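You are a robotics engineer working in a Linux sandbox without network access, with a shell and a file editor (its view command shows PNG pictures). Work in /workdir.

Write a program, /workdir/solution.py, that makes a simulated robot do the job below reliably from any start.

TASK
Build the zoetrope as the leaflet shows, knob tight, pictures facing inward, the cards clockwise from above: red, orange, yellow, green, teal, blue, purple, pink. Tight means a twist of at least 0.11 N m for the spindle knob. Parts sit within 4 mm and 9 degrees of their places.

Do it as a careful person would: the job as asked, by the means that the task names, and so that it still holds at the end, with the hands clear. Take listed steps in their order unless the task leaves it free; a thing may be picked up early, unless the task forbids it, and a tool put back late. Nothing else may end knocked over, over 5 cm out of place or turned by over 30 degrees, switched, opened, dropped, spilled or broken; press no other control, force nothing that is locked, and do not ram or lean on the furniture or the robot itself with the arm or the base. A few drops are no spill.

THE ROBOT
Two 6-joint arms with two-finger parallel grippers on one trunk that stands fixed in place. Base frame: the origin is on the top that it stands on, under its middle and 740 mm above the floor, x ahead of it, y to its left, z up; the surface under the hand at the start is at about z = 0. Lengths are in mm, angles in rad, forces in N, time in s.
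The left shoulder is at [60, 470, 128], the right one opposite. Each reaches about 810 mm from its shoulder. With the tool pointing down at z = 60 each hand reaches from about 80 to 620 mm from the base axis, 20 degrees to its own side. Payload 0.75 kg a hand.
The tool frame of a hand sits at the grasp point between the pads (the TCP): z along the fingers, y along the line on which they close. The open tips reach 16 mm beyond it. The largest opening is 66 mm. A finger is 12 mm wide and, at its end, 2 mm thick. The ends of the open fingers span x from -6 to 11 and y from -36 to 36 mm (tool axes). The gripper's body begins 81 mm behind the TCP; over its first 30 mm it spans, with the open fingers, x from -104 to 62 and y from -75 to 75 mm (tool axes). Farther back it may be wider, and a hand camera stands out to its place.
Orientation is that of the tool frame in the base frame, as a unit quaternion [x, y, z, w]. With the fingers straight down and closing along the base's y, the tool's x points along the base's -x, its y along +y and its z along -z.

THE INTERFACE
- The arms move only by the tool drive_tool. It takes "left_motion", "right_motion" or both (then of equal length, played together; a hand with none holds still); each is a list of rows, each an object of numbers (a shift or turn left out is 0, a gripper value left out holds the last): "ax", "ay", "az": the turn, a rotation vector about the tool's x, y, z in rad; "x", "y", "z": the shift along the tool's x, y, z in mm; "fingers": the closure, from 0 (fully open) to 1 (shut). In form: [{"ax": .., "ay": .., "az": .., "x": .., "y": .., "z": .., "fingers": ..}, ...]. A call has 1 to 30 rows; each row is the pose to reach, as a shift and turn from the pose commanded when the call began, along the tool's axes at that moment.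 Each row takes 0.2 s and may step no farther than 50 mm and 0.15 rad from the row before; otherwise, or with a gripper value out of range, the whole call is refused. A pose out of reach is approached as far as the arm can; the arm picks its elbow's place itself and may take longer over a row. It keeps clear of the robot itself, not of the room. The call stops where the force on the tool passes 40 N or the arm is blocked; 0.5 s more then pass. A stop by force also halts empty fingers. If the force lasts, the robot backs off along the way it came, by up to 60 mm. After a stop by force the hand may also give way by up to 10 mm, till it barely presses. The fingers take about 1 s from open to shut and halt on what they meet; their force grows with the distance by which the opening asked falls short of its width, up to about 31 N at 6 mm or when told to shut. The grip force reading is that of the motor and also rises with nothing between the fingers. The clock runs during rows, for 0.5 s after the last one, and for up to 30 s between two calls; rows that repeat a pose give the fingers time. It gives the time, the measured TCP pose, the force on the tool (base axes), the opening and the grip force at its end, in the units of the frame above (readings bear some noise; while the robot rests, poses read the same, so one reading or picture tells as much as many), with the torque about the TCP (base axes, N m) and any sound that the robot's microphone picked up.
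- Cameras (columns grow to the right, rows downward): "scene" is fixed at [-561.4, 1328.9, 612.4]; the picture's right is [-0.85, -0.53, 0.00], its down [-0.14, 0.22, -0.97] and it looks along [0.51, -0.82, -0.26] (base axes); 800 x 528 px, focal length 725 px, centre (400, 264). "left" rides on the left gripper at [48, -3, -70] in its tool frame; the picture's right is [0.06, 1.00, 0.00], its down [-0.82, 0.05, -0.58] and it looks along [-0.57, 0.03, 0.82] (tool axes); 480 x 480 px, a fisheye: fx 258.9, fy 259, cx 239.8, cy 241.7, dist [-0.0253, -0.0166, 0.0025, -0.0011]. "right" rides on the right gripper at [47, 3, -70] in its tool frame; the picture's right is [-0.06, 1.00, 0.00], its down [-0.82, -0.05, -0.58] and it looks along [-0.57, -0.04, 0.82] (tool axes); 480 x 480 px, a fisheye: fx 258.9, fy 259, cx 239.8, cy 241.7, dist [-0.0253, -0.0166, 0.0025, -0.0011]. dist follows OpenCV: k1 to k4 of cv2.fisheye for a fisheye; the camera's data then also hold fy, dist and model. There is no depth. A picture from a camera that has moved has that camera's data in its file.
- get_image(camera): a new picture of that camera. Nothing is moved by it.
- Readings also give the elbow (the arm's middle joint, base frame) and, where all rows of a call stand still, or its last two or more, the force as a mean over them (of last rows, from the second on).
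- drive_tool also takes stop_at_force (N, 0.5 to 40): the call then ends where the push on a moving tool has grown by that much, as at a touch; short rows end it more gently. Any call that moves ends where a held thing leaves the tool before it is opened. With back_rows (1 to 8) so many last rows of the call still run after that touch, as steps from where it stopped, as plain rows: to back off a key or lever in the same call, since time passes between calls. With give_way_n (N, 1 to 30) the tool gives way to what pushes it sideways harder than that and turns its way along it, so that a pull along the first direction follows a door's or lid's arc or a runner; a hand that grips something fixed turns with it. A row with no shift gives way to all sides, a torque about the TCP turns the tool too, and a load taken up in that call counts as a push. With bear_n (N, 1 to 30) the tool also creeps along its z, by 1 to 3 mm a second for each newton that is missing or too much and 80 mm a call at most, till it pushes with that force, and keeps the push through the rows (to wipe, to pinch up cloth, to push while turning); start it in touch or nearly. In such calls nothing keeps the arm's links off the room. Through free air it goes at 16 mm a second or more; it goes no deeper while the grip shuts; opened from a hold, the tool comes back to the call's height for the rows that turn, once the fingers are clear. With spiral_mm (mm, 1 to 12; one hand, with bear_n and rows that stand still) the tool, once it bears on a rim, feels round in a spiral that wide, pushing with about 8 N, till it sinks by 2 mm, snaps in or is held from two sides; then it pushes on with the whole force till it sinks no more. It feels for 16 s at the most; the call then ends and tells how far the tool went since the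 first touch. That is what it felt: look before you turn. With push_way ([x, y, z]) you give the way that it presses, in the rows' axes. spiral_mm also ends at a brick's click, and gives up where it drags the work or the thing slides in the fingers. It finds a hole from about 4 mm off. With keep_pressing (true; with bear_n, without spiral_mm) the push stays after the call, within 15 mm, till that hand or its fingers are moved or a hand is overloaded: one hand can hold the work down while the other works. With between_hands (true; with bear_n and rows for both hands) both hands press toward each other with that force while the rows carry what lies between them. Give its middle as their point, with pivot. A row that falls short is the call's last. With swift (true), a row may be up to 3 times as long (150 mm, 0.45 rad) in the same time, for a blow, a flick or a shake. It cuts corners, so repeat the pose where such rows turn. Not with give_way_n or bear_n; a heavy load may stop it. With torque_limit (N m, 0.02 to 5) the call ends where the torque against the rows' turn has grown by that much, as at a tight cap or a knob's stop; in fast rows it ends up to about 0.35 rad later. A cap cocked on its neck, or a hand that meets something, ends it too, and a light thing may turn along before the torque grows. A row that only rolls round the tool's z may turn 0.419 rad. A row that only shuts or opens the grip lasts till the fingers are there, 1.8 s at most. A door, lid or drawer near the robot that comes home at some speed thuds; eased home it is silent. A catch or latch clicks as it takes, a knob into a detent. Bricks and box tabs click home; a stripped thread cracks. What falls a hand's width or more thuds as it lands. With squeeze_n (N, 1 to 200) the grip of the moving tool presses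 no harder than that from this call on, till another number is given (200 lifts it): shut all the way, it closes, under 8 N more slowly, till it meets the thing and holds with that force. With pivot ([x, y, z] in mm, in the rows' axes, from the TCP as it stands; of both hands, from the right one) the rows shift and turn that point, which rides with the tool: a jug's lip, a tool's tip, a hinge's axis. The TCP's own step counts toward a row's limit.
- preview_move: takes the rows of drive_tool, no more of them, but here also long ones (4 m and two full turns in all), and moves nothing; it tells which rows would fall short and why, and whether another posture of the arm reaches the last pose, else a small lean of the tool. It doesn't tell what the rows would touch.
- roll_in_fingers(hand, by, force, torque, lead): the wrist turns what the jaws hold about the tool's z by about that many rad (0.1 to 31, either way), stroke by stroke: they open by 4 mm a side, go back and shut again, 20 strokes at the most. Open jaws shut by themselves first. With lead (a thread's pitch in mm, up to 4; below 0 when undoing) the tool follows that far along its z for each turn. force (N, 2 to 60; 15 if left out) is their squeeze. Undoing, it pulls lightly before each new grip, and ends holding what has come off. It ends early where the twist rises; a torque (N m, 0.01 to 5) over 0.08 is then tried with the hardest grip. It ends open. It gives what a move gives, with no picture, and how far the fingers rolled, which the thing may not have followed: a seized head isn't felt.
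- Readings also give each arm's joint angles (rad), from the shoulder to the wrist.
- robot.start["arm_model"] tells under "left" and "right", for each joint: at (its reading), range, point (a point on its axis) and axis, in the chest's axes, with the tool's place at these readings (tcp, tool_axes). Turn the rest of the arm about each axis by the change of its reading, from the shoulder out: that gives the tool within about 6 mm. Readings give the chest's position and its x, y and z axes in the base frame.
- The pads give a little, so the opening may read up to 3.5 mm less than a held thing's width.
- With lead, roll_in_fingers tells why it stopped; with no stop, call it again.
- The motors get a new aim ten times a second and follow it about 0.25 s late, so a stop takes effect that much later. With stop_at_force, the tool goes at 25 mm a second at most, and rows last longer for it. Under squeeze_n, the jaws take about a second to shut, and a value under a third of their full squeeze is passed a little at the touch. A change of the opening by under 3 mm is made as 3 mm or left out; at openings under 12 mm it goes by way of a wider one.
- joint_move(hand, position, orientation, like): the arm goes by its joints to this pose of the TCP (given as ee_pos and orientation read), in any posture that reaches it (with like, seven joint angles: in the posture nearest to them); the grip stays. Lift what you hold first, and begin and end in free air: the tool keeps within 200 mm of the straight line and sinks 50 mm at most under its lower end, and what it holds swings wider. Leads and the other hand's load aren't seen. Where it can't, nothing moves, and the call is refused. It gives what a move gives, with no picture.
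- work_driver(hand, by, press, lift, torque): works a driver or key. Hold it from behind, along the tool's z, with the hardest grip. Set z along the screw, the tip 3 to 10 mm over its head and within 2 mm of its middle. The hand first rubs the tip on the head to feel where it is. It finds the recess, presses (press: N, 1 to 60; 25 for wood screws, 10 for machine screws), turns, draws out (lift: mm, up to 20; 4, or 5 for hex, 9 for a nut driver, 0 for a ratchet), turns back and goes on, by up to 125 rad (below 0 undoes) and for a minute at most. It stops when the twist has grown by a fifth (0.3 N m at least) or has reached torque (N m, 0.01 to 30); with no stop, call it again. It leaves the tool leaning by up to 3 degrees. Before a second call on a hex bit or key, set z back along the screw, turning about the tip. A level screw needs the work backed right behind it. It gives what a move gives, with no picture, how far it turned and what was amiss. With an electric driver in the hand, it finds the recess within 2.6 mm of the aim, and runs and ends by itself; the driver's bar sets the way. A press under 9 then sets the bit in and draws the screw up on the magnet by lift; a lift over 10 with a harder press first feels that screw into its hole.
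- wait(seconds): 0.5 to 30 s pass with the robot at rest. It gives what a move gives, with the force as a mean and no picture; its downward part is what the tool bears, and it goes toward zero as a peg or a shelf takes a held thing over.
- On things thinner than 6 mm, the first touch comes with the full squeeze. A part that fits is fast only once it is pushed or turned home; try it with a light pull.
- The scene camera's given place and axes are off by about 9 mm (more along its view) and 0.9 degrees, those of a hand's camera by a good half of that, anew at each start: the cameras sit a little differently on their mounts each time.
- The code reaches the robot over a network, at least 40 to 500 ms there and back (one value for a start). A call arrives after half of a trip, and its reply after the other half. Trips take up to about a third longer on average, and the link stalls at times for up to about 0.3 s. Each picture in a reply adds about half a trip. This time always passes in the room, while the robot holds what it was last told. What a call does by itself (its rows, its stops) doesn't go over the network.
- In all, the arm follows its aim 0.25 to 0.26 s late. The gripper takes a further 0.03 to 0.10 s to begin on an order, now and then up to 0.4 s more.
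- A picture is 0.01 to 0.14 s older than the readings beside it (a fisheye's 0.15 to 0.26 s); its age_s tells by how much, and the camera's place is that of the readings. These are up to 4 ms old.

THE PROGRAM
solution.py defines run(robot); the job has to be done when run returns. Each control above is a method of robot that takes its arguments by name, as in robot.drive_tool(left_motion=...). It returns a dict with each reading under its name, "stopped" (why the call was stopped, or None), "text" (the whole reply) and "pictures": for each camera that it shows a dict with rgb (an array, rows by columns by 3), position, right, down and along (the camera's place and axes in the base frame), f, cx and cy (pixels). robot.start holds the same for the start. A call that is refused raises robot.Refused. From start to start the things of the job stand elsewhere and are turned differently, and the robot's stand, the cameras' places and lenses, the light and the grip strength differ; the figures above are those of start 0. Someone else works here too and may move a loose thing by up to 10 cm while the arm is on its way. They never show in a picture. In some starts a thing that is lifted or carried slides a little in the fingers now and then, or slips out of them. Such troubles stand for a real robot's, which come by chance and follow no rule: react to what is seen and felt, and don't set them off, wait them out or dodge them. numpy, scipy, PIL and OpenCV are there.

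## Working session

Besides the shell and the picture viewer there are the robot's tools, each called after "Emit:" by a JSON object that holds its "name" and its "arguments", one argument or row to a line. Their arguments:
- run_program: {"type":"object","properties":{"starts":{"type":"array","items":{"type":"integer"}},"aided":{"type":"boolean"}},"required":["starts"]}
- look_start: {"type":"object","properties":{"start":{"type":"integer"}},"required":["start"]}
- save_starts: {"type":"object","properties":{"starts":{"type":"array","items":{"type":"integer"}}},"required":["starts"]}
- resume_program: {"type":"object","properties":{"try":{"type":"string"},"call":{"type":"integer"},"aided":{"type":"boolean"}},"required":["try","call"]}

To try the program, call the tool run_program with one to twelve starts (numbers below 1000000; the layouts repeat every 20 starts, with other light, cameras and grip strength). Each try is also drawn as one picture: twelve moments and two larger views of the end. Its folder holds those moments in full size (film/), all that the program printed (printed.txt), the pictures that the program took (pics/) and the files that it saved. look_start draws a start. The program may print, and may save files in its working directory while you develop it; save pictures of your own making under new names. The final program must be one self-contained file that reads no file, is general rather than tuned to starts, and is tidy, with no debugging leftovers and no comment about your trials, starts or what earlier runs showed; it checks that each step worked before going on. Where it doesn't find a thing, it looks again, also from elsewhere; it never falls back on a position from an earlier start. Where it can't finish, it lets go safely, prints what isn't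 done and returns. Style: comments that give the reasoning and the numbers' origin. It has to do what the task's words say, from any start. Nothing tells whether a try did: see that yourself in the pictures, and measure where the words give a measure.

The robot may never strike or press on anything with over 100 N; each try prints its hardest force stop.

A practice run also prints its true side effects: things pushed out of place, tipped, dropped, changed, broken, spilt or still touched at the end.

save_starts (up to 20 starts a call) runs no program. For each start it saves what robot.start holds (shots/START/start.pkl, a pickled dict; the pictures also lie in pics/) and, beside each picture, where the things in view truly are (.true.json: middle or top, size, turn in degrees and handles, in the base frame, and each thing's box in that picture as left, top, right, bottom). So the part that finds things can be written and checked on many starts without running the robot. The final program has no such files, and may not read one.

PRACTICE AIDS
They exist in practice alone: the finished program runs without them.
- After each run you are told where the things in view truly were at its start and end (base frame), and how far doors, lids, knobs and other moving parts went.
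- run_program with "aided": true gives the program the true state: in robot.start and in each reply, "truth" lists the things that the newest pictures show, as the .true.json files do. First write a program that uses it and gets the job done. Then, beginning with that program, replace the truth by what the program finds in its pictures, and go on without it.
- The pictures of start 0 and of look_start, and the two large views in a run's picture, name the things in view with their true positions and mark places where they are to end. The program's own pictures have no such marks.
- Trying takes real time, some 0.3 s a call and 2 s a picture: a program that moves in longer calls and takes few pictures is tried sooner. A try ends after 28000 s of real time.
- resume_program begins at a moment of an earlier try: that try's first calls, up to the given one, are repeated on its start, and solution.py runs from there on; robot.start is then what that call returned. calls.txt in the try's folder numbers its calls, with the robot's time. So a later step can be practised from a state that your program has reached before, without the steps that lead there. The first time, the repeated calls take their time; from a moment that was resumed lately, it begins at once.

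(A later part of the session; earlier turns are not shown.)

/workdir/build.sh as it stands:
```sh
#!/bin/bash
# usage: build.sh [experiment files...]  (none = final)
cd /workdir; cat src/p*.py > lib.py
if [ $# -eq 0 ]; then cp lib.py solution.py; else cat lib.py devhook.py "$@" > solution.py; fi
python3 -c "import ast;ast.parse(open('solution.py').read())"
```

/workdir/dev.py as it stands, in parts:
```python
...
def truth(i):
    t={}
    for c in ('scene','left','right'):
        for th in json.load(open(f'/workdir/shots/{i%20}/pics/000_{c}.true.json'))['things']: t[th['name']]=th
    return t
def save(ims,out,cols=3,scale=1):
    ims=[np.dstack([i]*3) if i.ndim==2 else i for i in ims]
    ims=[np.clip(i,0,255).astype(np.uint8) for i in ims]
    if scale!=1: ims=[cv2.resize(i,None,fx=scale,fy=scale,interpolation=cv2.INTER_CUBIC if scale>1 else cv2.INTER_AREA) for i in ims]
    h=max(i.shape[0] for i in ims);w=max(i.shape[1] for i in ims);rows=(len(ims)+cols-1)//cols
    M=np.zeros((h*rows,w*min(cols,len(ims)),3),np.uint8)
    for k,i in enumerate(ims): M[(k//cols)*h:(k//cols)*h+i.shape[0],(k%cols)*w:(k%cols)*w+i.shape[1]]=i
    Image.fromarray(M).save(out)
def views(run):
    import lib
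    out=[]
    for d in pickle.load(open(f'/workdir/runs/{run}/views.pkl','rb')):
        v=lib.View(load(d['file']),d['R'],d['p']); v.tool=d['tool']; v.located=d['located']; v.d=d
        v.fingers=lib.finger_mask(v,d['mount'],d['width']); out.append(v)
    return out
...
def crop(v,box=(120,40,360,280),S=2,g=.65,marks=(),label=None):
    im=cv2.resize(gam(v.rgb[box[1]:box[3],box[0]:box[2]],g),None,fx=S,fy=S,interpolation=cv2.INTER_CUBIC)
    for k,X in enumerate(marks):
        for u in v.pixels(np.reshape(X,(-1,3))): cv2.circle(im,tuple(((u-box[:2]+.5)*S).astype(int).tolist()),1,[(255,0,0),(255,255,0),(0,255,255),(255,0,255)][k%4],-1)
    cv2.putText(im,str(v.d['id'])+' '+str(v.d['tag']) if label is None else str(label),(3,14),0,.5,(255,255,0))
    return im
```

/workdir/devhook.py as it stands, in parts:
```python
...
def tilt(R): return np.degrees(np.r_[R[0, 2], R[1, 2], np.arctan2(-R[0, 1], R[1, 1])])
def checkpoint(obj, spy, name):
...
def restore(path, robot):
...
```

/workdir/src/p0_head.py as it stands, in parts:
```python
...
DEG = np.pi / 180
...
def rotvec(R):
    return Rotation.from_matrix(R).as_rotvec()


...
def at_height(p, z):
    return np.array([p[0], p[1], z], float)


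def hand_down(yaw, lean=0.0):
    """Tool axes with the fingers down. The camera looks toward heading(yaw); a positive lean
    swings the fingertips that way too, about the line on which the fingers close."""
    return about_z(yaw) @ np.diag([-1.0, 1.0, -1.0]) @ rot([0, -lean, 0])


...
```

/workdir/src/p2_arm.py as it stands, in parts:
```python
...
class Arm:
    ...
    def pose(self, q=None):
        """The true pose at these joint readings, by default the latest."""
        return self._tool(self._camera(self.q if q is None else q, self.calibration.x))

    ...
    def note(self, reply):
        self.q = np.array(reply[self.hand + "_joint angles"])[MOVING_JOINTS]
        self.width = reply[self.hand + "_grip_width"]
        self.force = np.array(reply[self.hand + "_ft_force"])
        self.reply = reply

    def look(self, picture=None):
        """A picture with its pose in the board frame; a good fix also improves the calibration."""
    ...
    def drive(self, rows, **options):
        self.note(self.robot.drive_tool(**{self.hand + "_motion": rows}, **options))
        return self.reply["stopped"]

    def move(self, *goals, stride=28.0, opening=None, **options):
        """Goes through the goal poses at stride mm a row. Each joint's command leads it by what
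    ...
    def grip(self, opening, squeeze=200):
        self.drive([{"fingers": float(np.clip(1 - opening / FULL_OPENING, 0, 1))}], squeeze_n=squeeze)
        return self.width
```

```bash
cd /workdir; cat src/p2_arm.py devhook.py e1.py dev.py
```

```text
# ---------------------------------------------------------------------------------------------
# The arms
# ---------------------------------------------------------------------------------------------

MOVING_JOINTS = [0, 1, 3, 4, 5, 6]    # the third of the seven listed joints is fixed
# Where a joint comes to rest from its command after it has moved up and down its range: friction
# holds it back, and the shoulder and elbow sag. Read off slow sweeps of each joint.
REST_RISING = np.array([-2.0, 2.0, 1.0, -1.5, -2.0, -3.0]) * 1e-3
REST_FALLING = np.array([2.0, 30.0, 11.0, 1.5, 2.0, 3.0]) * 1e-3
FULL_OPENING = 66.0


class Calibration:
    """A Kalman filter for what lies between the joint readings and the camera's true pose: the
    base's place and turn on the board, and for each arm six joint offsets, the sag of shoulder
    and elbow, and the error of the stated camera mount (shift, turn)."""
    SLOTS = {"left": slice(4, 18), "right": slice(18, 32)}

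    def __init__(self):
        arm = [0.03] * 6 + [0.01] * 2 + [4.0] * 3 + [0.006] * 3
        self.x = np.array([-330.0] + [0.0] * 31)    # the board lies within the arms' reach, ahead
        self.P = np.diag(np.array([70.0, 70.0, 2.0, 0.1] + arm + arm) ** 2)


class Arm:
    """One arm. Poses are (place, axes) of the tool in the board frame."""

    def __init__(self, robot, hand, calibration):
        self.robot, self.hand, self.calibration = robot, hand, calibration
        start = robot.start
        model, chest = start["arm_model"][hand], np.array(start["chest position"])
        self.q_model = np.array(model["at"])[MOVING_JOINTS]
        self.limits = np.array(model["range"])[MOVING_JOINTS]
        self.points = np.array(model["point"])[MOVING_JOINTS] + chest
        self.axes = unit(np.array(model["axis"])[MOVING_JOINTS])
        self.tcp = np.array(model["tcp"]) + chest
        self.tool_axes = Rotation.from_matrix(np.array(model["tool_axes"]).T).as_matrix()
        picture = start["pictures"][hand]
        tool = Rotation.from_quat(start[hand + "_orientation"]).as_matrix()
        camera = Rotation.from_matrix(np.c_[picture["right"], picture["down"], picture["along"]]).as_matrix()
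        self.stated_mount = (tool.T @ camera, tool.T @ (np.array(picture["position"]) - start[hand + "_ee_pos"]))
        self.mount = self.stated_mount
        self.note(start)
        self.slack = (REST_RISING + REST_FALLING) / 2    # reading minus command, as far as known
        self.last_fix = self.q

    # --- kinematics ---

    def _chain(self, q):
        """The tool's place and axes in the base frame, and their Jacobian."""
        R, shift, axes, points = np.eye(3), np.zeros(3), [], []
        for axis, point, angle in zip(self.axes, self.points, q - self.q_model):
            axes.append(R @ axis)
            points.append(R @ point + shift)
            turn = rot(axis * angle)
            shift, R = shift + R @ (point - turn @ point), R @ turn
        p = R @ self.tcp + shift
        return p, R @ self.tool_axes, np.hstack([np.cross(axes, p - np.array(points)), axes]).T

    def _camera(self, q, x):
        own = x[Calibration.SLOTS[self.hand]]
        lever = -self._chain(q)[2][2]
        p, R, _ = self._chain(q + own[:6] + np.array([0, own[6] * lever[1] / 500, own[7] * lever[2] / 300, 0, 0, 0]))
        base = about_z(x[3])
        return base @ R @ rot(own[11:]) @ self.stated_mount[0], x[:3] + base @ (p + R @ (self.stated_mount[1] + own[8:11]))

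    def _tool(self, camera):
        R = camera[0] @ self.mount[0].T
        return camera[1] - R @ self.mount[1], R

    def pose(self, q=None):
        """The true pose at these joint readings, by default the latest."""
        return self._tool(self._camera(self.q if q is None else q, self.calibration.x))

    def joints_for(self, pose, q):
        """The readings near q at which the tool truly has this pose, or None if out of reach."""
        base = about_z(self.calibration.x[3])
        for _ in range(40):
            p, R = self.pose(q)
            error = np.r_[base.T @ (pose[0] - p), base.T @ rotvec(pose[1] @ R.T)]
            step = np.linalg.solve(self._chain(q)[2], error)
            q = q + step / max(1, np.abs(step).max() / 0.3)
            if np.abs(step).max() < 2e-5:
                return q if q[2] > 0.1 else None    # short of the straight elbow, where it is stiff
        return None

    def reaches(self, pose, margin=0.1):
        """The joints for this pose if all keep a margin to their limits, else None."""
        shoulder = self.shoulder()
        out = np.arctan2(pose[0][1] - shoulder[1], pose[0][0] - shoulder[0])
        yaw = np.arctan2(-pose[1][0, 1], pose[1][1, 1])
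        q = self.joints_for(pose, np.array([out * self.axes[0, 2], 0.2, 1.3, 0, 1.6,
                                            wrap(out - yaw) * self.axes[0, 2]]))
        if q is None:
            return None
        q[5] = wrap(q[5])
        return q if ((q > self.limits[:, 0] + margin) & (q < self.limits[:, 1] - margin)).all() else None

    def shoulder(self):
        x = self.calibration.x
        return x[:3] + about_z(x[3]) @ self.points[1]

    def outward(self, place):
        """The heading from the shoulder to this place."""
        return np.arctan2(*(np.asarray(place)[:2] - self.shoulder()[:2])[::-1])

    # --- sensing ---

    def note(self, reply):
        self.q = np.array(reply[self.hand + "_joint angles"])[MOVING_JOINTS]
        self.width = reply[self.hand + "_grip_width"]
        self.force = np.array(reply[self.hand + "_ft_force"])
        self.reply = reply

    def look(self, picture=None):
        """A picture with its pose in the board frame; a good fix also improves the calibration."""
        if picture is None:
            self.wait(0.5)    # the picture lags the readings, and the joints creep after a move
            picture = self.robot.get_image(camera=self.hand)["pictures"][self.hand]
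        cal = self.calibration
        view = View(picture, *self._camera(self.q, cal.x))
        view.fingers = finger_mask(view, self.mount, self.width)
        expected = (view.R, view.p)

        def change(x):
            R, p = self._camera(self.q, x)
            return np.r_[rotvec(R @ expected[0].T), p - expected[1]]

        fix = fit_grid(view)
        if fix is not None:
            # The joint offsets wander by a mrad or so with posture and load.
            offsets = np.arange(6) + Calibration.SLOTS[self.hand].start
            cal.P[offsets, offsets] += 3e-4 ** 2 + 2e-3 ** 2 * np.abs(self.q - self.last_fix).max()
            self.last_fix = self.q
            H = jacobian(change, cal.x, 1e-5)[1]
            # The encoders count in steps of 1.5 mrad, a scatter of 0.45 mrad.
            noise = fix[2] + H[:, offsets] @ H[:, offsets].T * 6e-4 ** 2 + np.diag([5e-4] * 3 + [0.1] * 3) ** 2
            S = H @ cal.P @ H.T + noise
            view.R, view.p = fix[:2]
            settle_cell(view, expected[1], S[3:5, 3:5])
            surprise = np.r_[rotvec(view.R @ expected[0].T), view.p - expected[1]]
            gain = cal.P @ H.T @ np.linalg.inv(S)
            cal.x = cal.x + gain @ surprise
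            cal.P = cal.P - gain @ S @ gain.T
            view.located = True
        view.tool = self._tool((view.R, view.p))
        return view

    # --- moving ---

    def wait(self, seconds):
        before = self.q
        self.note(self.robot.wait(seconds=seconds))
        self.slack = self.slack + self.q - before

    def _path(self, goals, stride):
        """Joint readings, one for each row, along straight lines through the goal poses."""
        path, q, (p0, R0) = [], self.q, self.pose()
        for p1, R1 in goals:
            end = self.reaches((p1, R1), 0.02)
            if end is None:
                raise Trouble(f"the {self.hand} arm does not reach {np.round(p1)}")
            # The wrist goes the way round that keeps it inside its range.
            yaw = (end[0] - q[0] - end[5] + q[5]) * self.axes[0, 2]
            swing = rotvec(R0.T @ about_z(-yaw) @ R1)
            n = max(np.linalg.norm(p1 - p0) / stride, (abs(yaw) + np.linalg.norm(swing)) / 0.11)
            t = np.linspace(0, 1, int(1.2 * n) + 2)[1:]
            for s in t - 0.15 * np.sin(2 * np.pi * t) / np.pi / 2:    # eased, against overshoot
                q = self.joints_for((p0 + s * (p1 - p0), about_z(s * yaw) @ R0 @ rot(s * swing)), q)
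                if q is None:
                    raise Trouble(f"the {self.hand} arm has no way to {np.round(p1)}")
                path.append(q)
            p0, R0 = p1, R1
        return path

    def _rows(self, commands, opening):
        p0, R0, _ = self._chain(self.q - self.slack)
        rows = []
        for command in commands:
            p, R, _ = self._chain(command)
            row = dict(zip(("x", "y", "z", "ax", "ay", "az"), np.r_[R0.T @ (p - p0), rotvec(R0.T @ R)].tolist()))
            if opening is not None:
                row["fingers"] = float(np.clip(1 - opening / FULL_OPENING, 0, 1))
            rows.append(row)
        return rows

    def drive(self, rows, **options):
        self.note(self.robot.drive_tool(**{self.hand + "_motion": rows}, **options))
        return self.reply["stopped"]

    def move(self, *goals, stride=28.0, opening=None, **options):
        """Goes through the goal poses at stride mm a row. Each joint's command leads it by what
        friction will hold back. Returns why it stopped early, or None."""
        path = self._path(goals, stride)
        while path:
            part, path = path[:30], path[30:]
            commands, slack, turned, before = [], self.slack, self.q, self.q
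            for q in part:
                moved = np.abs(q - turned) > 1e-3
                rest = np.where(moved, np.where(q > turned, REST_RISING, REST_FALLING), slack)
                slack = slack + np.clip(rest - slack, -0.02, 0.02) if q is not part[-1] else rest
                turned = np.where(moved, q, turned)
                commands.append(turned - slack)
            stopped = self.drive(self._rows(commands, opening), **options)
            if stopped:
                self.slack = slack
                return stopped
            # A joint that did move sits at the end of its play; one that did not has taken up the command.
            self.slack = np.clip(self.q - commands[-1], REST_RISING - 2e-3, REST_FALLING + 2e-3)
            self.slack = np.where(np.abs(self.q - before) > 4e-3, (self.slack + slack) / 2, self.slack)
        return None

    def grip(self, opening, squeeze=200):
        self.drive([{"fingers": float(np.clip(1 - opening / FULL_OPENING, 0, 1))}], squeeze_n=squeeze)
        return self.width


# ======== DEV ONLY ========
import pickle, os, time, traceback, glob
np.set_printoptions(precision=1, suppress=True, linewidth=200)
class Spy:
    def __init__(s, robot): s.r = robot; s.start = robot.start; s.Refused = robot.Refused; s.n = 0; s.npic = 0; s.truth = {}; s.t = 0; s.eat(robot.start)
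    def eat(s, r):
        for t in r.get('truth') or []: s.truth[t['name']] = t
        s.t = r.get('time_s', s.t)
    def __getattr__(s, name):
        if name.startswith('__') or name == 'r': raise AttributeError(name)
        def call(**k):
            r = getattr(s.r, name)(**k); s.n += 1; s.eat(r)
            if name == 'get_image': s.npic += 1
            extra = [l for l in r['text'].split('\n') if not l.startswith(('time_s', 'left_', 'right_', 'chest', 'left joints', 'right joints', 'taken'))]
            if extra or r['stopped']: print('    [%d %s %.0fs]' % (s.n, name, s.t), r['stopped'] or '', ' | '.join(extra)[:400])
            return r
        return call
    def __getstate__(s): return dict(n=s.n, truth=s.truth, t=s.t, npic=s.npic)
    def __setstate__(s, d): s.__dict__.update(d)
VIEWS = []
_look = Arm.look
def _devlook(self, picture=None):
    v = _look(self, picture)
    fs = sorted(glob.glob('pics/*_%s.png' % self.hand), key=lambda f: int(os.path.basename(f).split('_')[0]))
    v.id = len(VIEWS)
    VIEWS.append(dict(id=v.id, hand=self.hand, file=os.path.abspath(fs[-1 if picture is None else 0]) if fs else None, R=v.R, p=v.p, tool=v.tool, located=v.located, mount=self.mount, width=self.width, n=self.robot.n, pred=self.pose(), q=self.q, truth=dict(self.robot.truth), tag=getattr(self, 'tag', '')))
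    pickle.dump(VIEWS, open('views.pkl', 'wb'))
    return v
Arm.look = _devlook
def tilt(R): return np.degrees(np.r_[R[0, 2], R[1, 2], np.arctan2(-R[0, 1], R[1, 1])])
def checkpoint(obj, spy, name):
    def conv(o):
        if isinstance(o, (Arm, Calibration)) or type(o).__name__ in ('Job', 'Spy', 'Part', 'Card', 'Grip'):
            if id(o) in memo: return ('ref', memo[id(o)])
            memo[id(o)] = len(memo); k = memo[id(o)]
            d = o.__getstate__() if isinstance(o, Spy) else o.__dict__
            return ('obj', k, type(o).__name__, {a: conv(b) for a, b in d.items() if a != 'reply'})
        if isinstance(o, View): return ('val', None)
        if isinstance(o, dict): return ('dict', {a: conv(b) for a, b in o.items()})
        if isinstance(o, list): return ('list', [conv(b) for b in o])
        return ('val', o)
    memo = {}
    pickle.dump(conv(obj), open('ck_%s.pkl' % name, 'wb')); print('CHECKPOINT', name, 'call', spy.n, 't', spy.t)
def restore(path, robot):
    memo = {}
    def conv(t):
        if t[0] == 'ref': return memo[t[1]]
        if t[0] == 'obj':
            o = object.__new__(globals()[t[2]]); memo[t[1]] = o
            o.__dict__.update({a: conv(b) for a, b in t[3].items()})
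            if t[2] == 'Spy': o.__dict__.update(r=robot, start=robot.start, Refused=robot.Refused)
            if t[2] == 'Arm': o.reply = robot.start
            return o
        if t[0] == 'dict': return {a: conv(b) for a, b in t[1].items()}
        if t[0] == 'list': return [conv(b) for b in t[1]]
        return t[1]
    return conv(pickle.load(open(path, 'rb')))
class Job: pass
def run(robot):
    robot=Spy(robot); j=Job(); j.robot=robot
    cal=Calibration(); L=j.left=Arm(robot,'left',cal); R=j.right=Arm(robot,'right',cal)
    o=np.r_[robot.truth['zoetrope kit board']['centre'][:2],0]; j.o=o
    T=lambda n:np.array(robot.truth[n]['centre'])-o
    def go(a,p,Rm,look=True,**k):
        s=a.move((np.array(p,float),Rm),**k); pr=a.pose()
        v=a.look() if look else None; t=v.tool if look else pr
        print(a.hand,'goal',np.array(p,float),'err',t[0]-p,np.degrees(rotvec(t[1]@Rm.T)),'pred',pr[0]-p,look and v.located,'F',a.force,'w',a.width,'id',look and v.id)
        return v
    shots={}
    for a in(L,R):
        v=a.look(robot.start['pictures'][a.hand]); shots[a.hand]=[(v,a.width)]; print(v.located,v.p+o-v.picture['position'],cal.x[:4])
    for a,ps in((L,[([-20,200,200],0,40),([-60,300,200],-60,20)]),(R,[([0,-60,200],40,40),([-100,-60,190],120,20)])):
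        for p,y,w in ps: shots[a.hand].append((go(a,p,hand_down(y*DEG),opening=w),a.width))
        a.mount=fit_mount(shots[a.hand],a.stated_mount); print(a.mount[1]-a.stated_mount[1],1e3*rotvec(a.mount[0]@a.stated_mount[0].T),cal.x[Calibration.SLOTS[a.hand]][8:]*np.repeat([1,1e3],3))
    c=T('bearing collar'); H=hand_down(60*DEG)
    go(R,c+[0,0,70],H,opening=50); go(R,c+[0,0,30],H,stride=10)
    go(R,c+[0,0,12]-H@[2.7,0,0],H,stride=5)
    print(R.grip(0,15)); R.look()
    go(R,at_height(c,130),H)
    s=T('spindle stand'); g=H@[2.7,0,0]
    go(R,at_height(s,135)-g,H)
    for z in(115,110,106): go(R,at_height(s,z)-g,H,stride=4)
    checkpoint(j,robot,'a')
    for z in(98,90,80): go(R,at_height(s,z)-g,H,stride=4,stop_at_force=10)
    go(R,at_height(s,47)-g,H,stride=5,stop_at_force=10)
    print(R.grip(45)); go(R,at_height(s,130),H)
    go(R,[-120,-200,200],hand_down(0),look=False)
    checkpoint(j,robot,'b')
    t=T('slotted turntable'); lean=25*DEG
    H=hand_down(L.outward(t),lean)
    go(L,t+[0,0,90],H,opening=60); go(L,t+[0,0,40],H,stride=10)
    go(L,at_height(t,24)-H@TIP,H,stride=5)
    print(L.grip(0)); L.look()
    go(L,at_height(t,110)-H@TIP,H,stride=15)
    H=hand_down(L.outward(s),lean)
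    for z in(125,112,105): go(L,at_height(s,z)-H@TIP,H,stride=15 if z>120 else 4)
    checkpoint(j,robot,'c')
    for z in(95,85): go(L,at_height(s,z)-H@TIP,H,stride=4,stop_at_force=10)
    go(L,at_height(s,58)-H@TIP,H,stride=5,stop_at_force=10)
    print(L.grip(55)); go(L,at_height(s,130)-H@TIP,H)
    go(L,[-100,280,200],hand_down(0),look=False)
    go(R,at_height(s,150),hand_down(55*DEG))
    checkpoint(j,robot,'d')
import json,numpy as np,cv2,pickle,glob,os,re
from PIL import Image
def load(f):
    f=f.replace('.png','').replace('.json','')
    d=json.load(open(f+'.json')); d={k:(np.array(v) if isinstance(v,list) else v) for k,v in d.items()}
    d['rgb']=np.array(Image.open(f+'.png').convert('RGB')); return d
def truth(i):
    t={}
    for c in ('scene','left','right'):
        for th in json.load(open(f'/workdir/shots/{i%20}/pics/000_{c}.true.json'))['things']: t[th['name']]=th
    return t
def save(ims,out,cols=3,scale=1):
    ims=[np.dstack([i]*3) if i.ndim==2 else i for i in ims]
    ims=[np.clip(i,0,255).astype(np.uint8) for i in ims]
    if scale!=1: ims=[cv2.resize(i,None,fx=scale,fy=scale,interpolation=cv2.INTER_CUBIC if scale>1 else cv2.INTER_AREA) for i in ims]
    h=max(i.shape[0] for i in ims);w=max(i.shape[1] for i in ims);rows=(len(ims)+cols-1)//cols
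    M=np.zeros((h*rows,w*min(cols,len(ims)),3),np.uint8)
    for k,i in enumerate(ims): M[(k//cols)*h:(k//cols)*h+i.shape[0],(k%cols)*w:(k%cols)*w+i.shape[1]]=i
    Image.fromarray(M).save(out)
def views(run):
    import lib
    out=[]
    for d in pickle.load(open(f'/workdir/runs/{run}/views.pkl','rb')):
        v=lib.View(load(d['file']),d['R'],d['p']); v.tool=d['tool']; v.located=d['located']; v.d=d
        v.fingers=lib.finger_mask(v,d['mount'],d['width']); out.append(v)
    return out
def gam(im,g=.65): return (255*(np.clip(im,0,255)/255)**g).astype(np.uint8)
def rectify(v,c,ex,ey,half,res,g=.6,tick=10):
    a=np.arange(-half[0],half[0],res); b=np.arange(-half[1],half[1],res)
    X=np.array(c,float)+a[None,:,None]*np.array(ex)+b[:,None,None]*np.array(ey)
    u=v.pixels(X).astype(np.float32)
    im=cv2.remap(gam(v.rgb,g),u[...,0],u[...,1],cv2.INTER_CUBIC)
    if tick:
      for k in range(-int(half[0]//tick)*tick,int(half[0]),tick):
        x=int((k+half[0])/res); cv2.line(im,(x,0),(x,8),(255,255,0)); cv2.putText(im,str(k),(x-8,20),0,.35,(255,255,0))
      for k in range(-int(half[1]//tick)*tick,int(half[1]),tick):
        x=int((k+half[1])/res); cv2.line(im,(0,x),(8,x),(255,255,0)); cv2.putText(im,str(k),(10,x+4),0,.35,(255,255,0))
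    return im
def crop(v,box=(120,40,360,280),S=2,g=.65,marks=(),label=None):
    im=cv2.resize(gam(v.rgb[box[1]:box[3],box[0]:box[2]],g),None,fx=S,fy=S,interpolation=cv2.INTER_CUBIC)
    for k,X in enumerate(marks):
        for u in v.pixels(np.reshape(X,(-1,3))): cv2.circle(im,tuple(((u-box[:2]+.5)*S).astype(int).tolist()),1,[(255,0,0),(255,255,0),(0,255,255),(255,0,255)][k%4],-1)
    cv2.putText(im,str(v.d['id'])+' '+str(v.d['tag']) if label is None else str(label),(3,14),0,.5,(255,255,0))
    return im
```

```bash
cd /workdir; cut -c1-230 runs/006_start1/printed.txt | head -70; cut -c1-230 runs/006_start11/printed.txt | head -30
```

```text
True [11.1 10.3  3.4] [-328.8   58.1    0.5   -0. ]
True [10.3 -0.1 -8.9] [-333.4   52.     0.1   -0. ]
left goal [-20. 200. 200.] err [ 0.3 -0.1  1. ] [ 0.   0.  -0.3] pred [0.8 1.  1.5] True F [ 3.1 -3.3  1.7] w 40.0 id 2
left goal [-60. 300. 200.] err [-3.4 -2.6  3.9] [-0.4 -0.5  0.3] pred [-1.5  0.6  2.6] True F [ 2.3 -3.   0.8] w 20.0 id 3
[-3.2  0.1 -1.9] [ 4.1  3.2 -9.4] [-4.2  2.1 -2.2  4.3  8.   1.4]
right goal [  0. -60. 200.] err [-1.4  3.6 -5.5] [-0.4  0.4 -0.2] pred [ 0.2 -0.6 -6.6] True F [-2.6 -4.  -1.4] w 40.0 id 4
right goal [-100.  -60.  190.] err [-2.6 -0.8  3.4] [ 0.  -0.4 -0. ] pred [-0.1  1.1  3.2] True F [1.5 4.2 0.8] w 20.0 id 5
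[-7.4  2.3  7.4] [ -4.8  -4.6 -11.2] [-7.3  2.2  1.3 -4.8 -3.8 -0.9]
    [13 drive_tool 19s]  right hand out of reach, approached as far as the arm can: row 11 (row 11: the arm would meet the robot's body; short by 4.0 mm and 0.017 rad)
right goal [-213.  -64.   78.] err [13.3  4.7 11.9] [-0.1 -0.   5.8] pred [12.7  1.  12.7] True F [0.3 0.8 0.7] w 50.0 id 6
    [16 drive_tool 21s]  right hand out of reach, approached as far as the arm can: row 1 (row 1: the arm would meet the robot's body; short by 7.0 mm and 0.017 rad)
right goal [-213.  -64.   38.] err [13.1  4.  50.3] [-0.2  0.   5.8] pred [13.2  4.  50.8] True F [ 0.5 -0.8  2. ] w 50.0 id 7
    [19 drive_tool 24s]  right hand out of reach, approached as far as the arm can: row 3 (row 3: the arm would meet the robot's body; short by 5.0 mm and 0.0 rad)
right goal [-211.7  -61.7   20. ] err [11.2  1.3 63.6] [-0.2  0.1  5.4] pred [11.5  1.4 64.4] True F [0.2 0.8 2.4] w 50.0 id 8
0.0
    [25 drive_tool 30s]  right hand out of reach, approached as far as the arm can: row 1 (row 1: the arm would meet the robot's body; short by 25.0 mm and 0.035 rad)
right goal [-213.  -64.  130.] err [ 11.9   2.7 -48.6] [-0.5  0.2  5. ] pred [ 12.    2.6 -48.2] True F [ 0.2 -0.3  0.3] w 0.0 id 10
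right goal [ 11.3   2.3 135. ] err [  0.8  -0.1 -17. ] [-2.3  0.5  0.2] pred [ -0.3  -1.3 -17.2] True F [-3.5 -5.1 -1.4] w 0.0 id 11
right goal [ 11.3   2.3 115. ] err [-0.5  1.1 -6.8] [-0.8  0.4  0.2] pred [ 0.6  0.3 -7. ] True F [ 3.6  6.1 -0.2] w 0.0 id 12
right goal [ 11.3   2.3 110. ] err [-1.1  0.1  0.6] [ 0.3 -0.1  0.1] pred [-1.   0.2 -0.1] True F [ 0.3  2.4 -1.2] w 0.0 id 13
right goal [ 11.3   2.3 106. ] err [-0.8  0.3  1.4] [ 0.4 -0.2  0.1] pred [-1.   0.3  1.1] True F [0.1 1.  2.1] w 0.0 id 14
CHECKPOINT a call 39 t 41.2
right goal [11.3  2.3 98. ] err [-1.4 -0.5  0.7] [-0.1  0.1  0.1] pred [-1.4 -0.4  0.5] True F [-0.5  0.6  7.7] w 0.0 id 15
    [43 drive_tool 46s] stopped in row 3 (right hand): the force on the tool changed by as much as was asked; the commanded pose now lies on the row's line, as far along as the tool got stopped in row 3 (right hand): the force on 
right goal [11.3  2.3 90. ] err [-1.1 -0.2  8.8] [ 0.3 -0.2  0.1] pred [-1.3 -0.3  9.2] True F [-0.7 -1.3  0.1] w 0.0 id 16
    [46 drive_tool 48s] stopped in row 4 (right hand): the force on the tool changed by as much as was asked; the commanded pose now lies on the row's line, as far along as the tool got stopped in row 4 (right hand): the force on 
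right goal [11.3  2.3 80. ] err [-1.7 -1.  19.9] [ 0.3 -0.1  0.1] pred [-1.9 -1.2 19.1] True F [-0.2  0.3  0. ] w 0.0 id 17
    [49 drive_tool 51s] stopped in row 5 (right hand): the force on the tool changed by as much as was asked; the commanded pose now lies on the row's line, as far along as the tool got stopped in row 5 (right hand): the force on 
right goal [11.3  2.3 47. ] err [-1.2 -0.4 53. ] [ 0.4 -0.2  0.1] pred [-1.5 -0.7 52.5] True F [-1.5 -2.6 -0.9] w 0.0 id 18
45.4
right goal [ 10.   0. 130.] err [1.6 2.  4.6] [ 0.2 -0.6  0.1] pred [2.6 1.3 2.9] True F [ 1.   0.3 -1.9] w 45.4 id 19
right goal [-120. -200.  200.] err [-1.5  0.6  7.8] [ 1.2 -0.8 -0.1] pred [-1.5  0.6  7.8] False F [1.7 2.1 1.1] w 45.4 id False
CHECKPOINT b call 56 t 59.2
left goal [-84. 199. 112.] err [-0.7  1.  -7.3] [0.4 0.6 0.1] pred [-1.4  1.3 -5.5] True F [ 0.6 -0.2  1.2] w 59.9 id 20
left goal [-84. 199.  62.] err [ 0.5  0.2 -1.8] [ 0.5  0.2 -0. ] pred [ 0.2  0.  -1.4] True F [-0.8 -0.4  1.4] w 59.9 id 21
left goal [-86.1 202.5  39.2] err [-0.4  1.  -1.2] [-0.1 -0.   0.3] pred [ 0.1  0.2 -0.4] True F [1.4 0.  1.9] w 59.9 id 22
28.8
left goal [-86.1 202.5 125.2] err [-2.9  1.9  3.3] [-0.7  0.1 -0.6] pred [-2.8  2.5  0.9] True F [-0.7 -0.4 -2.5] w 28.8 id 24
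left goal [  8.    3.6 140.2] err [ 0.2 -0.3 -4.2] [ 0.8 -0.1 -0. ] pred [-0.9 -0.8 -4.1] True F [-2.2  5.  -1.8] w 28.8 id 25
left goal [  8.    3.6 127.2] err [ 0.6 -1.7  5.2] [ 0.2 -0.3 -0.2] pred [ 0.7 -1.9  5.5] True F [ 1.5 -4.3  0.6] w 28.8 id 26
left goal [  8.    3.6 120.2] err [-0.6 -2.   1.7] [-0.4 -0.2 -0.1] pred [-0.7 -1.8  1.5] True F [ 2.  -3.7  0.7] w 28.8 id 27
CHECKPOINT c call 80 t 85.3
    [81 drive_tool 88s] stopped in row 4 (left hand): the force on the tool changed by as much as was asked; the commanded pose now lies on the row's line, as far along as the tool got stopped in row 4 (left hand): the force on th
left goal [  8.    3.6 110.2] err [ 1.  -3.3  3.3] [-0.7 -0.3 -0.2] pred [ 0.8 -3.4  3.8] True F [ 1.6 -0.9  1.2] w 28.8 id 28
left goal [  8.    3.6 100.2] err [ 0.7 -3.4 13.3] [-1.2 -0.8  0.1] pred [ 0.7 -3.2 13.3] True F [ 1.4 -2.6  8.2] w 28.8 id 29
    [87 drive_tool 94s] stopped in row 10 (left hand): the force on the tool changed by as much as was asked; the commanded pose now lies on the row's line, as far along as the tool got stopped in row 10 (left hand): the force on 
left goal [ 8.   3.6 73.2] err [ 3.  -5.2 27.2] [-2.5 -1.6 -0.3] pred [ 3.6 -4.7 27. ] True F [-1.7  3.  -0.3] w 28.3 id 30
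55.3
left goal [  8.    3.6 145.2] err [ 0.5 -0.6  6.9] [-0.6  0.   0. ] pred [1.4 0.1 5.7] True F [-0.4  1.  -1.8] w 55.3 id 31
left goal [-100.  280.  200.] err [-1.5 -0.6  7.4] [-1.2 -0.7  0.2] pred [-1.5 -0.6  7.4] False F [ 1.4 -3.1  0.7] w 55.3 id False
right goal [ 10.   0. 150.] err [ 0.2 -1.2 -8.3] [-0.8  0.3  0. ] pred [ 0.1 -1.1 -8.9] True F [-3.6 -4.1 -1.2] w 45.4 id 32
CHECKPOINT d call 97 t 107.0
True [-2.1  3.5  5.1] [-348.2   65.2    0.4   -0.1]
True [-6.7  1.4  2.4] [-343.8   61.2    0.3   -0. ]
left goal [-20. 200. 200.] err [-2.6 -2.4  0.6] [-0.  -0.  -0.3] pred [-0.1 -0.5 -0.1] True F [ 3.  -4.3  0.7] w 40.0 id 2
left goal [-60. 300. 200.] err [-4.   3.1  3.5] [ 0.  -0.4  0. ] pred [-1.5  0.1  2.4] True F [ 2.4 -2.5  2.3] w 20.0 id 3
[ 4.6 -3.  -6.2] [ 1.8  6.7 -0.4] [ 1.5 -3.3 -3.2  3.1 10.5  2.6]
right goal [  0. -60. 200.] err [-1.7 -1.8 -3.3] [-0.3  0.4  0. ] pred [-0.1 -0.5 -3.4] True F [-0.9 -3.   0.7] w 40.0 id 4
right goal [-100.  -60.  190.] err [ 6.1 -0.1  0. ] [ 0.4 -0.1  0.2] pred [ 0.7  0.3 -0.3] True F [2.7 4.2 1.7] w 20.0 id 5
[ 5.3  0.3 -2.2] [ 2.2 -4.   9.9] [ 5.3  0.8  0.4 -0.1 -3.1  1. ]
right goal [-123. -125.   85.] err [ 0.6 -0.5  2.4] [ 0.1 -0.1  0.3] pred [0.2 0.3 2.5] True F [ 1.9  3.2 -0.4] w 49.9 id 6
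right goal [-123. -125.   45.] err [ 0.5 -0.7 -1.4] [-0.1  0.  -0.4] pred [ 1.2 -0.7 -0.8] True F [0.6 1.1 1.6] w 49.9 id 7
right goal [-121.7 -122.7   27. ] err [-0.5 -0.4 -0.5] [-0.   0.3  0.1] pred [ 0.2 -0.6 -0.2] True F [-0.3  0.6  2. ] w 49.9 id 8
22.9
right goal [-123. -125.  130.] err [ 1.  -0.6  0.3] [ 0.7 -0.1 -0.7] pred [ 0.4 -0.3 -0.6] True F [ 0.4  1.4 -3. ] w 22.9 id 10
right goal [ 11.3   2.3 135. ] err [ 0.7 -1.1 -3.8] [-0.6  0.5 -0.6] pred [ 0.  -1.7 -2.7] True F [-3.5 -5.4 -1.7] w 22.9 id 11
right goal [ 11.3   2.3 115. ] err [ 1.1 -0.   0.4] [-0.2  0.1 -0. ] pred [ 1.7 -0.   1. ] True F [4.  4.7 0.9] w 22.9 id 12
right goal [ 11.3   2.3 110. ] err [ 0.7 -0.2 -0.5] [-0.1  0.   0. ] pred [ 1.  -0.4 -0.2] True F [3.6 3.3 1.2] w 22.9 id 13
right goal [ 11.3   2.3 106. ] err [ 0.5  0.1 -0.3] [ 0.1 -0.1  0. ] pred [ 0.6 -0.2 -0.5] True F [3.7 4.3 1.6] w 22.9 id 14
CHECKPOINT a call 39 t 43.5
right goal [11.3  2.3 98. ] err [-0.3 -0.9 -8.3] [-0.6  0.4  0.1] pred [-0.4 -1.4 -8. ] True F [-1.6 -1.9 -0.3] w 22.9 id 15
right goal [11.3  2.3 90. ] err [ 0.1  0.3 -1.8] [-0.   0.1  0. ] pred [ 0.5  0.3 -1.9] True F [4.7 4.9 1. ] w 22.3 id 16
right goal [11.3  2.3 80. ] err [ 0.2  0.2 -0.4] [-0.  -0.2  0. ] pred [0.2 0.3 0.3] True F [-1.5  0.   1.6] w 22.3 id 17
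right goal [11.3  2.3 47. ] err [0.  0.  1.6] [0.1 0.  0.1] pred [0.1 0.1 2.5] True F [-0.6  0.7  2.8] w 22.3 id 18
45.2
right goal [ 10.   0. 130.] err [-0.1 -0.7 -0.2] [-0.   0.2  0.1] pred [-1.2 -0.6 -1.9] True F [ 0.1  0.  -1.4] w 45.2 id 19
right goal [-120. -200.  200.] err [-1.  -0.7  5.6] [ 1.1 -1.2  0.1] pred [-1.  -0.7  5.6] False F [1.8 3.8 0.4] w 45.2 id False
CHECKPOINT b call 56 t 62.7
left goal [-39. 247. 112.] err [-2.2  2.2 -3.7] [ 0.4  0.1 -0.1] pred [-0.8  1.2 -2. ] True F [ 0.4 -0.4  1.5] w 60.0 id 20
left goal [-39. 247.  62.] err [ 1.4  0.4 -1.8] [0.2 0.1 0.5] pred [ 1.3  0.2 -0.7] True F [-0.1 -1.2  1.2] w 60.0 id 21
left goal [-41.7 250.1  39.2] err [-0.7 -0.2 -1.1] [ 0.2  0.3 -0.6] pred [-0.2 -0.4 -0.2] True F [0.3 0.3 1.5] w 60.0 id 22
28.4
```

View /workdir/start0/pics/000_scene.png

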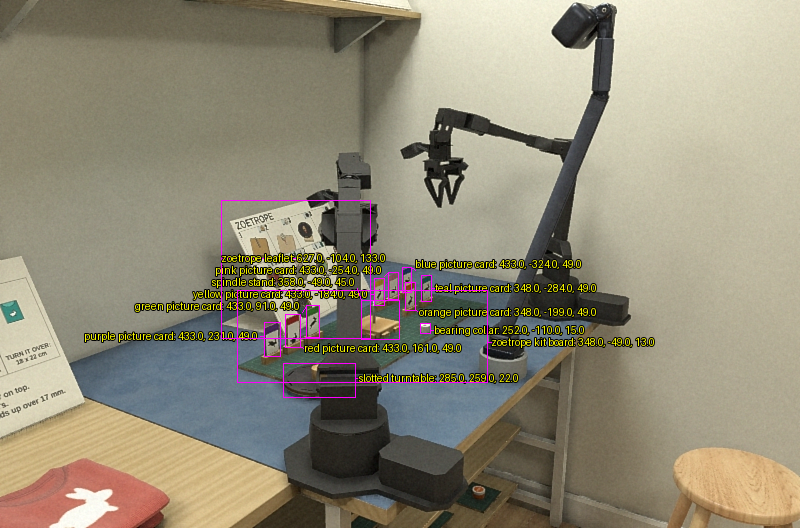

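```bash
cd /workdir
python3 -c "
from dev import *
V=views('006_start11')
save([crop(V[i],(60,0,420,300),1.4) for i in (9,14,16,18,23,27,30,31,32)],'v/a.png',3)
for k,t in V[32].d['truth'].items(): print(k,t)
"; sed -n 30,60p runs/006_start11/printed.txt | cut -c1-200
```

```text
bearing collar {'name': 'bearing collar', 'centre': [358.0, -49.0, 33.0], 'size': [24.0, 23.0, 16.0], 'yaw': 60.0, 'tilt': 0, 'foot_top_z': [25.0, 41.0]}
slotted turntable {'name': 'slotted turntable', 'centre': [358.0, -48.0, 56.0], 'size': [144.0, 144.0, 30.0], 'yaw': -23.0, 'tilt': 0, 'foot_top_z': [41.0, 71.0]}
red picture card {'name': 'red picture card', 'centre': [433.0, 161.0, 49.0], 'size': [44.0, 3.0, 80.0], 'yaw': -90.0, 'tilt': 0, 'foot_top_z': [9.0, 89.0]}
orange picture card {'name': 'orange picture card', 'centre': [348.0, -199.0, 49.0], 'size': [44.0, 3.0, 80.0], 'yaw': -90.0, 'tilt': 0, 'foot_top_z': [9.0, 89.0]}
yellow picture card {'name': 'yellow picture card', 'centre': [433.0, -184.0, 49.0], 'size': [44.0, 3.0, 80.0], 'yaw': -90.0, 'tilt': 0, 'foot_top_z': [9.0, 89.0]}
green picture card {'name': 'green picture card', 'centre': [433.0, 91.0, 49.0], 'size': [44.0, 3.0, 80.0], 'yaw': -90.0, 'tilt': 0, 'foot_top_z': [9.0, 89.0]}
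teal picture card {'name': 'teal picture card', 'centre': [348.0, -284.0, 49.0], 'size': [44.0, 3.0, 80.0], 'yaw': -90.0, 'tilt': 0, 'foot_top_z': [9.0, 89.0]}
blue picture card {'name': 'blue picture card', 'centre': [433.0, -324.0, 49.0], 'size': [44.0, 3.0, 80.0], 'yaw': -90.0, 'tilt': 0, 'foot_top_z': [9.0, 89.0]}
purple picture card {'name': 'purple picture card', 'centre': [433.0, 231.0, 49.0], 'size': [44.0, 3.0, 80.0], 'yaw': -90.0, 'tilt': 0, 'foot_top_z': [9.0, 89.0]}
pink picture card {'name': 'pink picture card', 'centre': [433.0, -254.0, 49.0], 'size': [44.0, 3.0, 80.0], 'yaw': -90.0, 'tilt': 0, 'foot_top_z': [9.0, 89.0]}
spindle knob {'name': 'spindle knob', 'centre': [311.0, -176.0, 14.0], 'size': [27.0, 27.0, 14.0], 'yaw': -86.0, 'tilt': 0, 'foot_top_z': [7.0, 21.0]}
spindle stand {'name': 'spindle stand', 'centre': [358.0, -48.0, 45.0], 'size': [90.0, 90.0, 76.0], 'yaw': -90.0, 'tilt': 0, 'foot_top_z': [7.0, 83.0]}
zoetrope kit board {'name': 'zoetrope kit board', 'centre': [348.0, -49.0, 13.0], 'size': [680.0, 260.0, 25.0], 'yaw': -90.0, 'tilt': 0, 'foot_top_z': [0.0, 25.0]}
zoetrope leaflet {'name': 'zoetrope leaflet', 'centre': [634.0, -21.0, 133.0], 'size': [420.0, 193.0, 265.0], 'yaw': -92.0, 'tilt': 0, 'foot_top_z': [0.0, 265.0]}
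28.4
left goal [-41.7 250.1 125.2] err [-0.8  1.2  3.7] [-0.1 -0.2  0.3] pred [-1.3  1.2  2.8] True F [ 0.3 -1.1 -3.2] w 28.4 id 24
left goal [  8.    3.6 140.2] err [ 2.2  2.  -7.2] [0.6 0.3 0.4] pred [ 2.1  2.  -7.2] True F [-3.4  5.7 -1.3] w 27.8 id 25
left goal [  8.    3.6 127.2] err [ 1.8 -0.3  1.5] [-0.1 -0.  -0.2] pred [ 1.4 -0.7  0.5] True F [ 4.1 -5.4  0.8] w 27.8 id 26
left goal [  8.    3.6 120.2] err [ 2.6  1.4 -0.3] [ 0.1 -0.2  0.4] pred [2.6 1.1 0.1] True F [-0.8  0.8  1.1] w 27.8 id 27
CHECKPOINT c call 80 t 89.2
    [81 drive_tool 91s] stopped in row 3 (left hand): the force on the tool changed by as much as was asked; the commanded pose now lies on the row's line, as far along as the tool got stopped in row 
left goal [  8.    3.6 110.2] err [-0.8  1.9  0.9] [ 0.9  0.6 -0.1] pred [1.6 0.9 1. ] True F [-1.8  3.6 -0.8] w 27.8 id 28
left goal [  8.    3.6 100.2] err [ 0.5 -0.5  7.5] [-0.1  0.1  0.2] pred [ 0.6 -0.1  8. ] True F [ 0.9 -0.8  1.8] w 27.8 id 29
    [87 drive_tool 97s] stopped in row 6 (left hand): the force on the tool changed by as much as was asked; the commanded pose now lies on the row's line, as far along as the tool got stopped in row 
left goal [ 8.   3.6 73.2] err [-0.4  1.3 27.6] [0.2 0.  0.3] pred [-1.   0.4 25.9] True F [-1.6  3.8 -1.1] w 27.8 id 30
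54.8
left goal [  8.    3.6 145.2] err [ 1.4 -0.9  6. ] [0.4 0.  0.5] pred [ 1.1 -0.8  3.9] True F [ 0.1 -0.3 -1.8] w 54.8 id 31
left goal [-100.  280.  200.] err [-1.4  1.1  6.9] [-1.6 -1.1  0.4] pred [-1.4  1.1  6.9] False F [ 1.6 -2.8  0.7] w 54.8 id False
right goal [ 10.   0. 150.] err [-1.1 -1.8 -8. ] [-0.6  0.5 -0.1] pred [-1.2 -2.6 -7.1] True F [-3.9 -5.2 -0.7] w 45.2 id 32
CHECKPOINT d call 97 t 109.3
```

View /workdir/v/a.png

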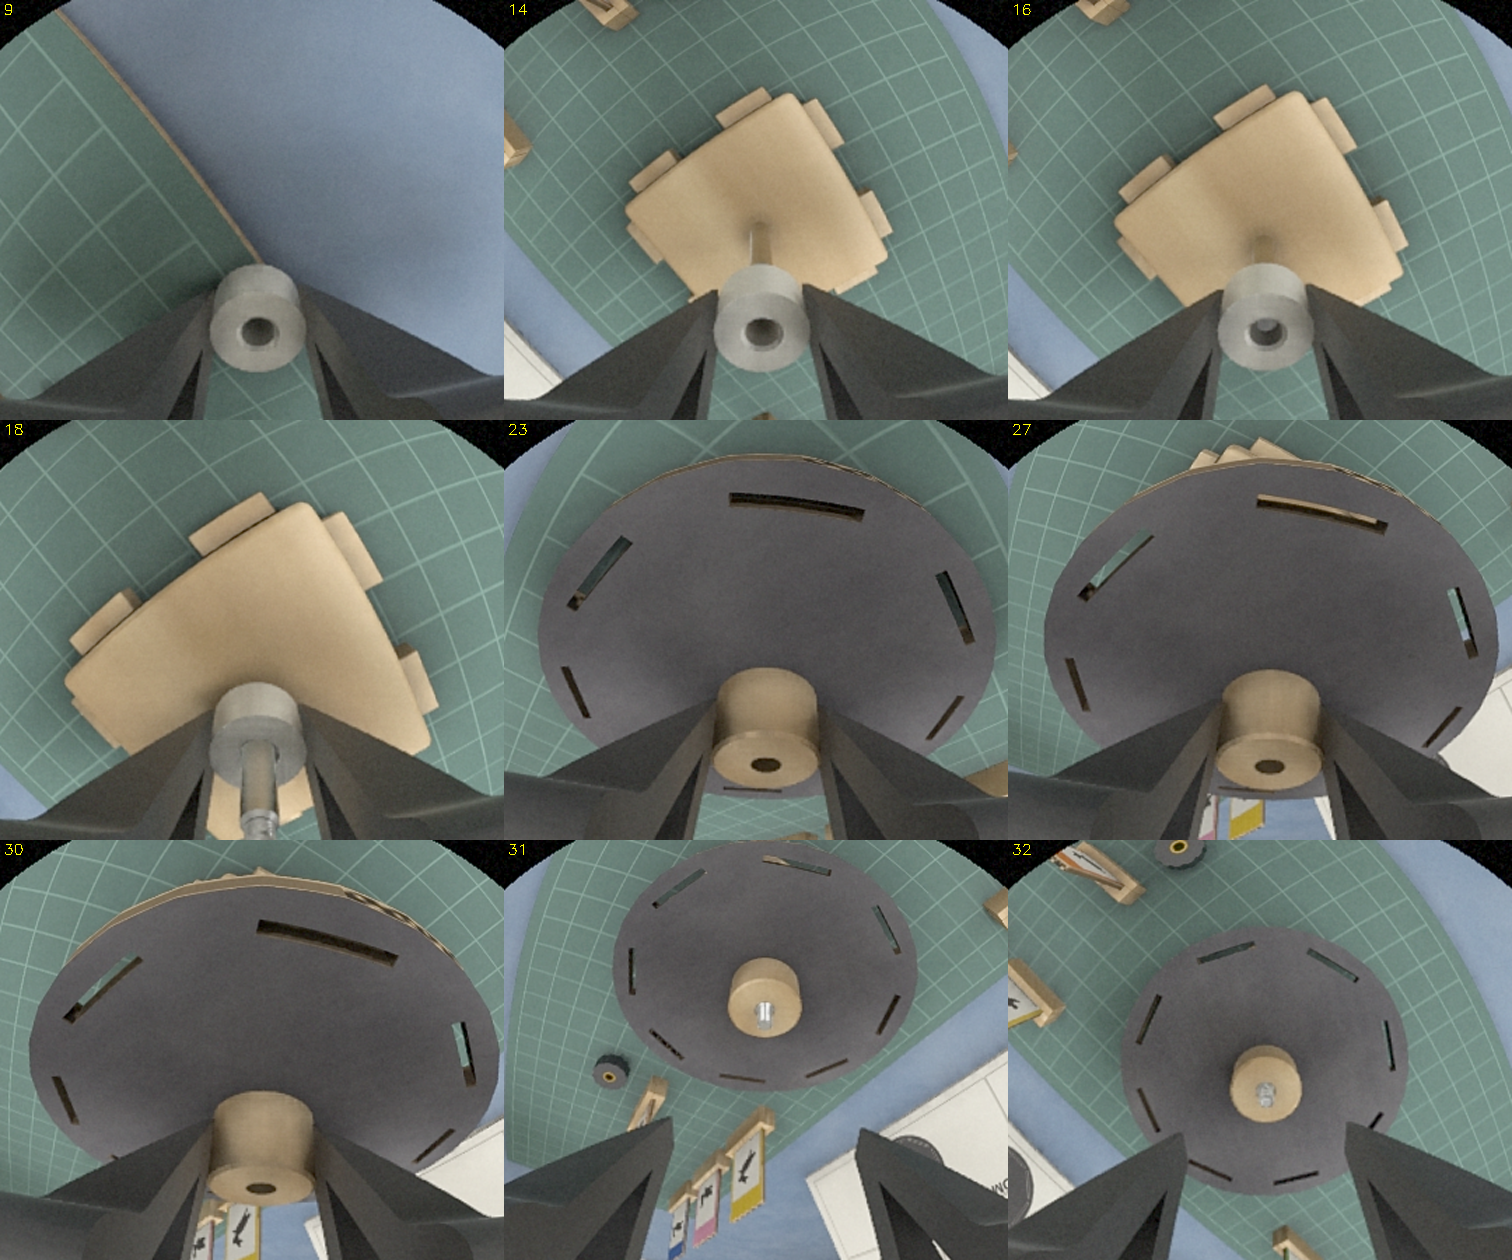

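```bash
cd /workdir; cat > ecommon.py <<'E'
class Job: pass
def helpers(j):
    robot=j.robot; o=j.o
    T=lambda n:np.array(robot.truth[n]['centre'])-o
    def go(a,p,Rm,look=True,**k):
        s=a.move((np.array(p,float),Rm),**k); pr=a.pose()
        v=a.look() if look else None; t=v.tool if look else pr
        print(a.hand,'goal',np.array(p,float),'err',t[0]-p,np.degrees(rotvec(t[1]@Rm.T)),'pred',pr[0]-p,look and v.located,'F',a.force,'w',a.width,'id',look and v.id)
        return v
    return T,go
E
cat > e2.py <<'E'
def run(robot):
    j=restore('/workdir/runs/006_start11/ck_d.pkl',robot); robot=j.robot; L,R=j.left,j.right
    T,go=helpers(j)
    k=T('spindle knob'); H=hand_down(0)
    go(R,at_height(k,150),H,opening=45,look=False)
    go(R,at_height(k,70),H); go(R,at_height(k,40),H,stride=8); go(R,at_height(k,24.5),H,stride=4)
    print(R.grip(0,15)); R.look(); print(T('spindle knob')-R.pose()[0])
    go(R,at_height(k,140),H)
    s=T('spindle stand'); H=hand_down(55*DEG)
    go(R,at_height(s,140),H,look=False)
    for z in(120,110,105): go(R,at_height(s,z),H,stride=4); print(T('spindle knob'),T('spindle stand'))
    checkpoint(j,robot,'e')
    R.drive([{}]*8,bear_n=4); v=R.look(); print(v.tool[0],T('spindle knob'),R.force,v.id)
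    checkpoint(j,robot,'f')
    for i in range(5):
        r=robot.roll_in_fingers(hand='right',by=[6.3,31,31,31,31][i],force=15,torque=0.13,lead=1.0); R.note(r); print(r['text'][:1500] if i==0 else '')
        v=R.look(); print(v.tool[0],tilt(v.tool[1]),robot.truth['spindle knob'],robot.truth['slotted turntable']['yaw'],R.force,R.width,v.id)
        checkpoint(j,robot,'g%d'%i)
        if 'twist' in r['text'] and i>1: break
E
./build.sh ecommon.py e2.py
```

```text
(no output)
```

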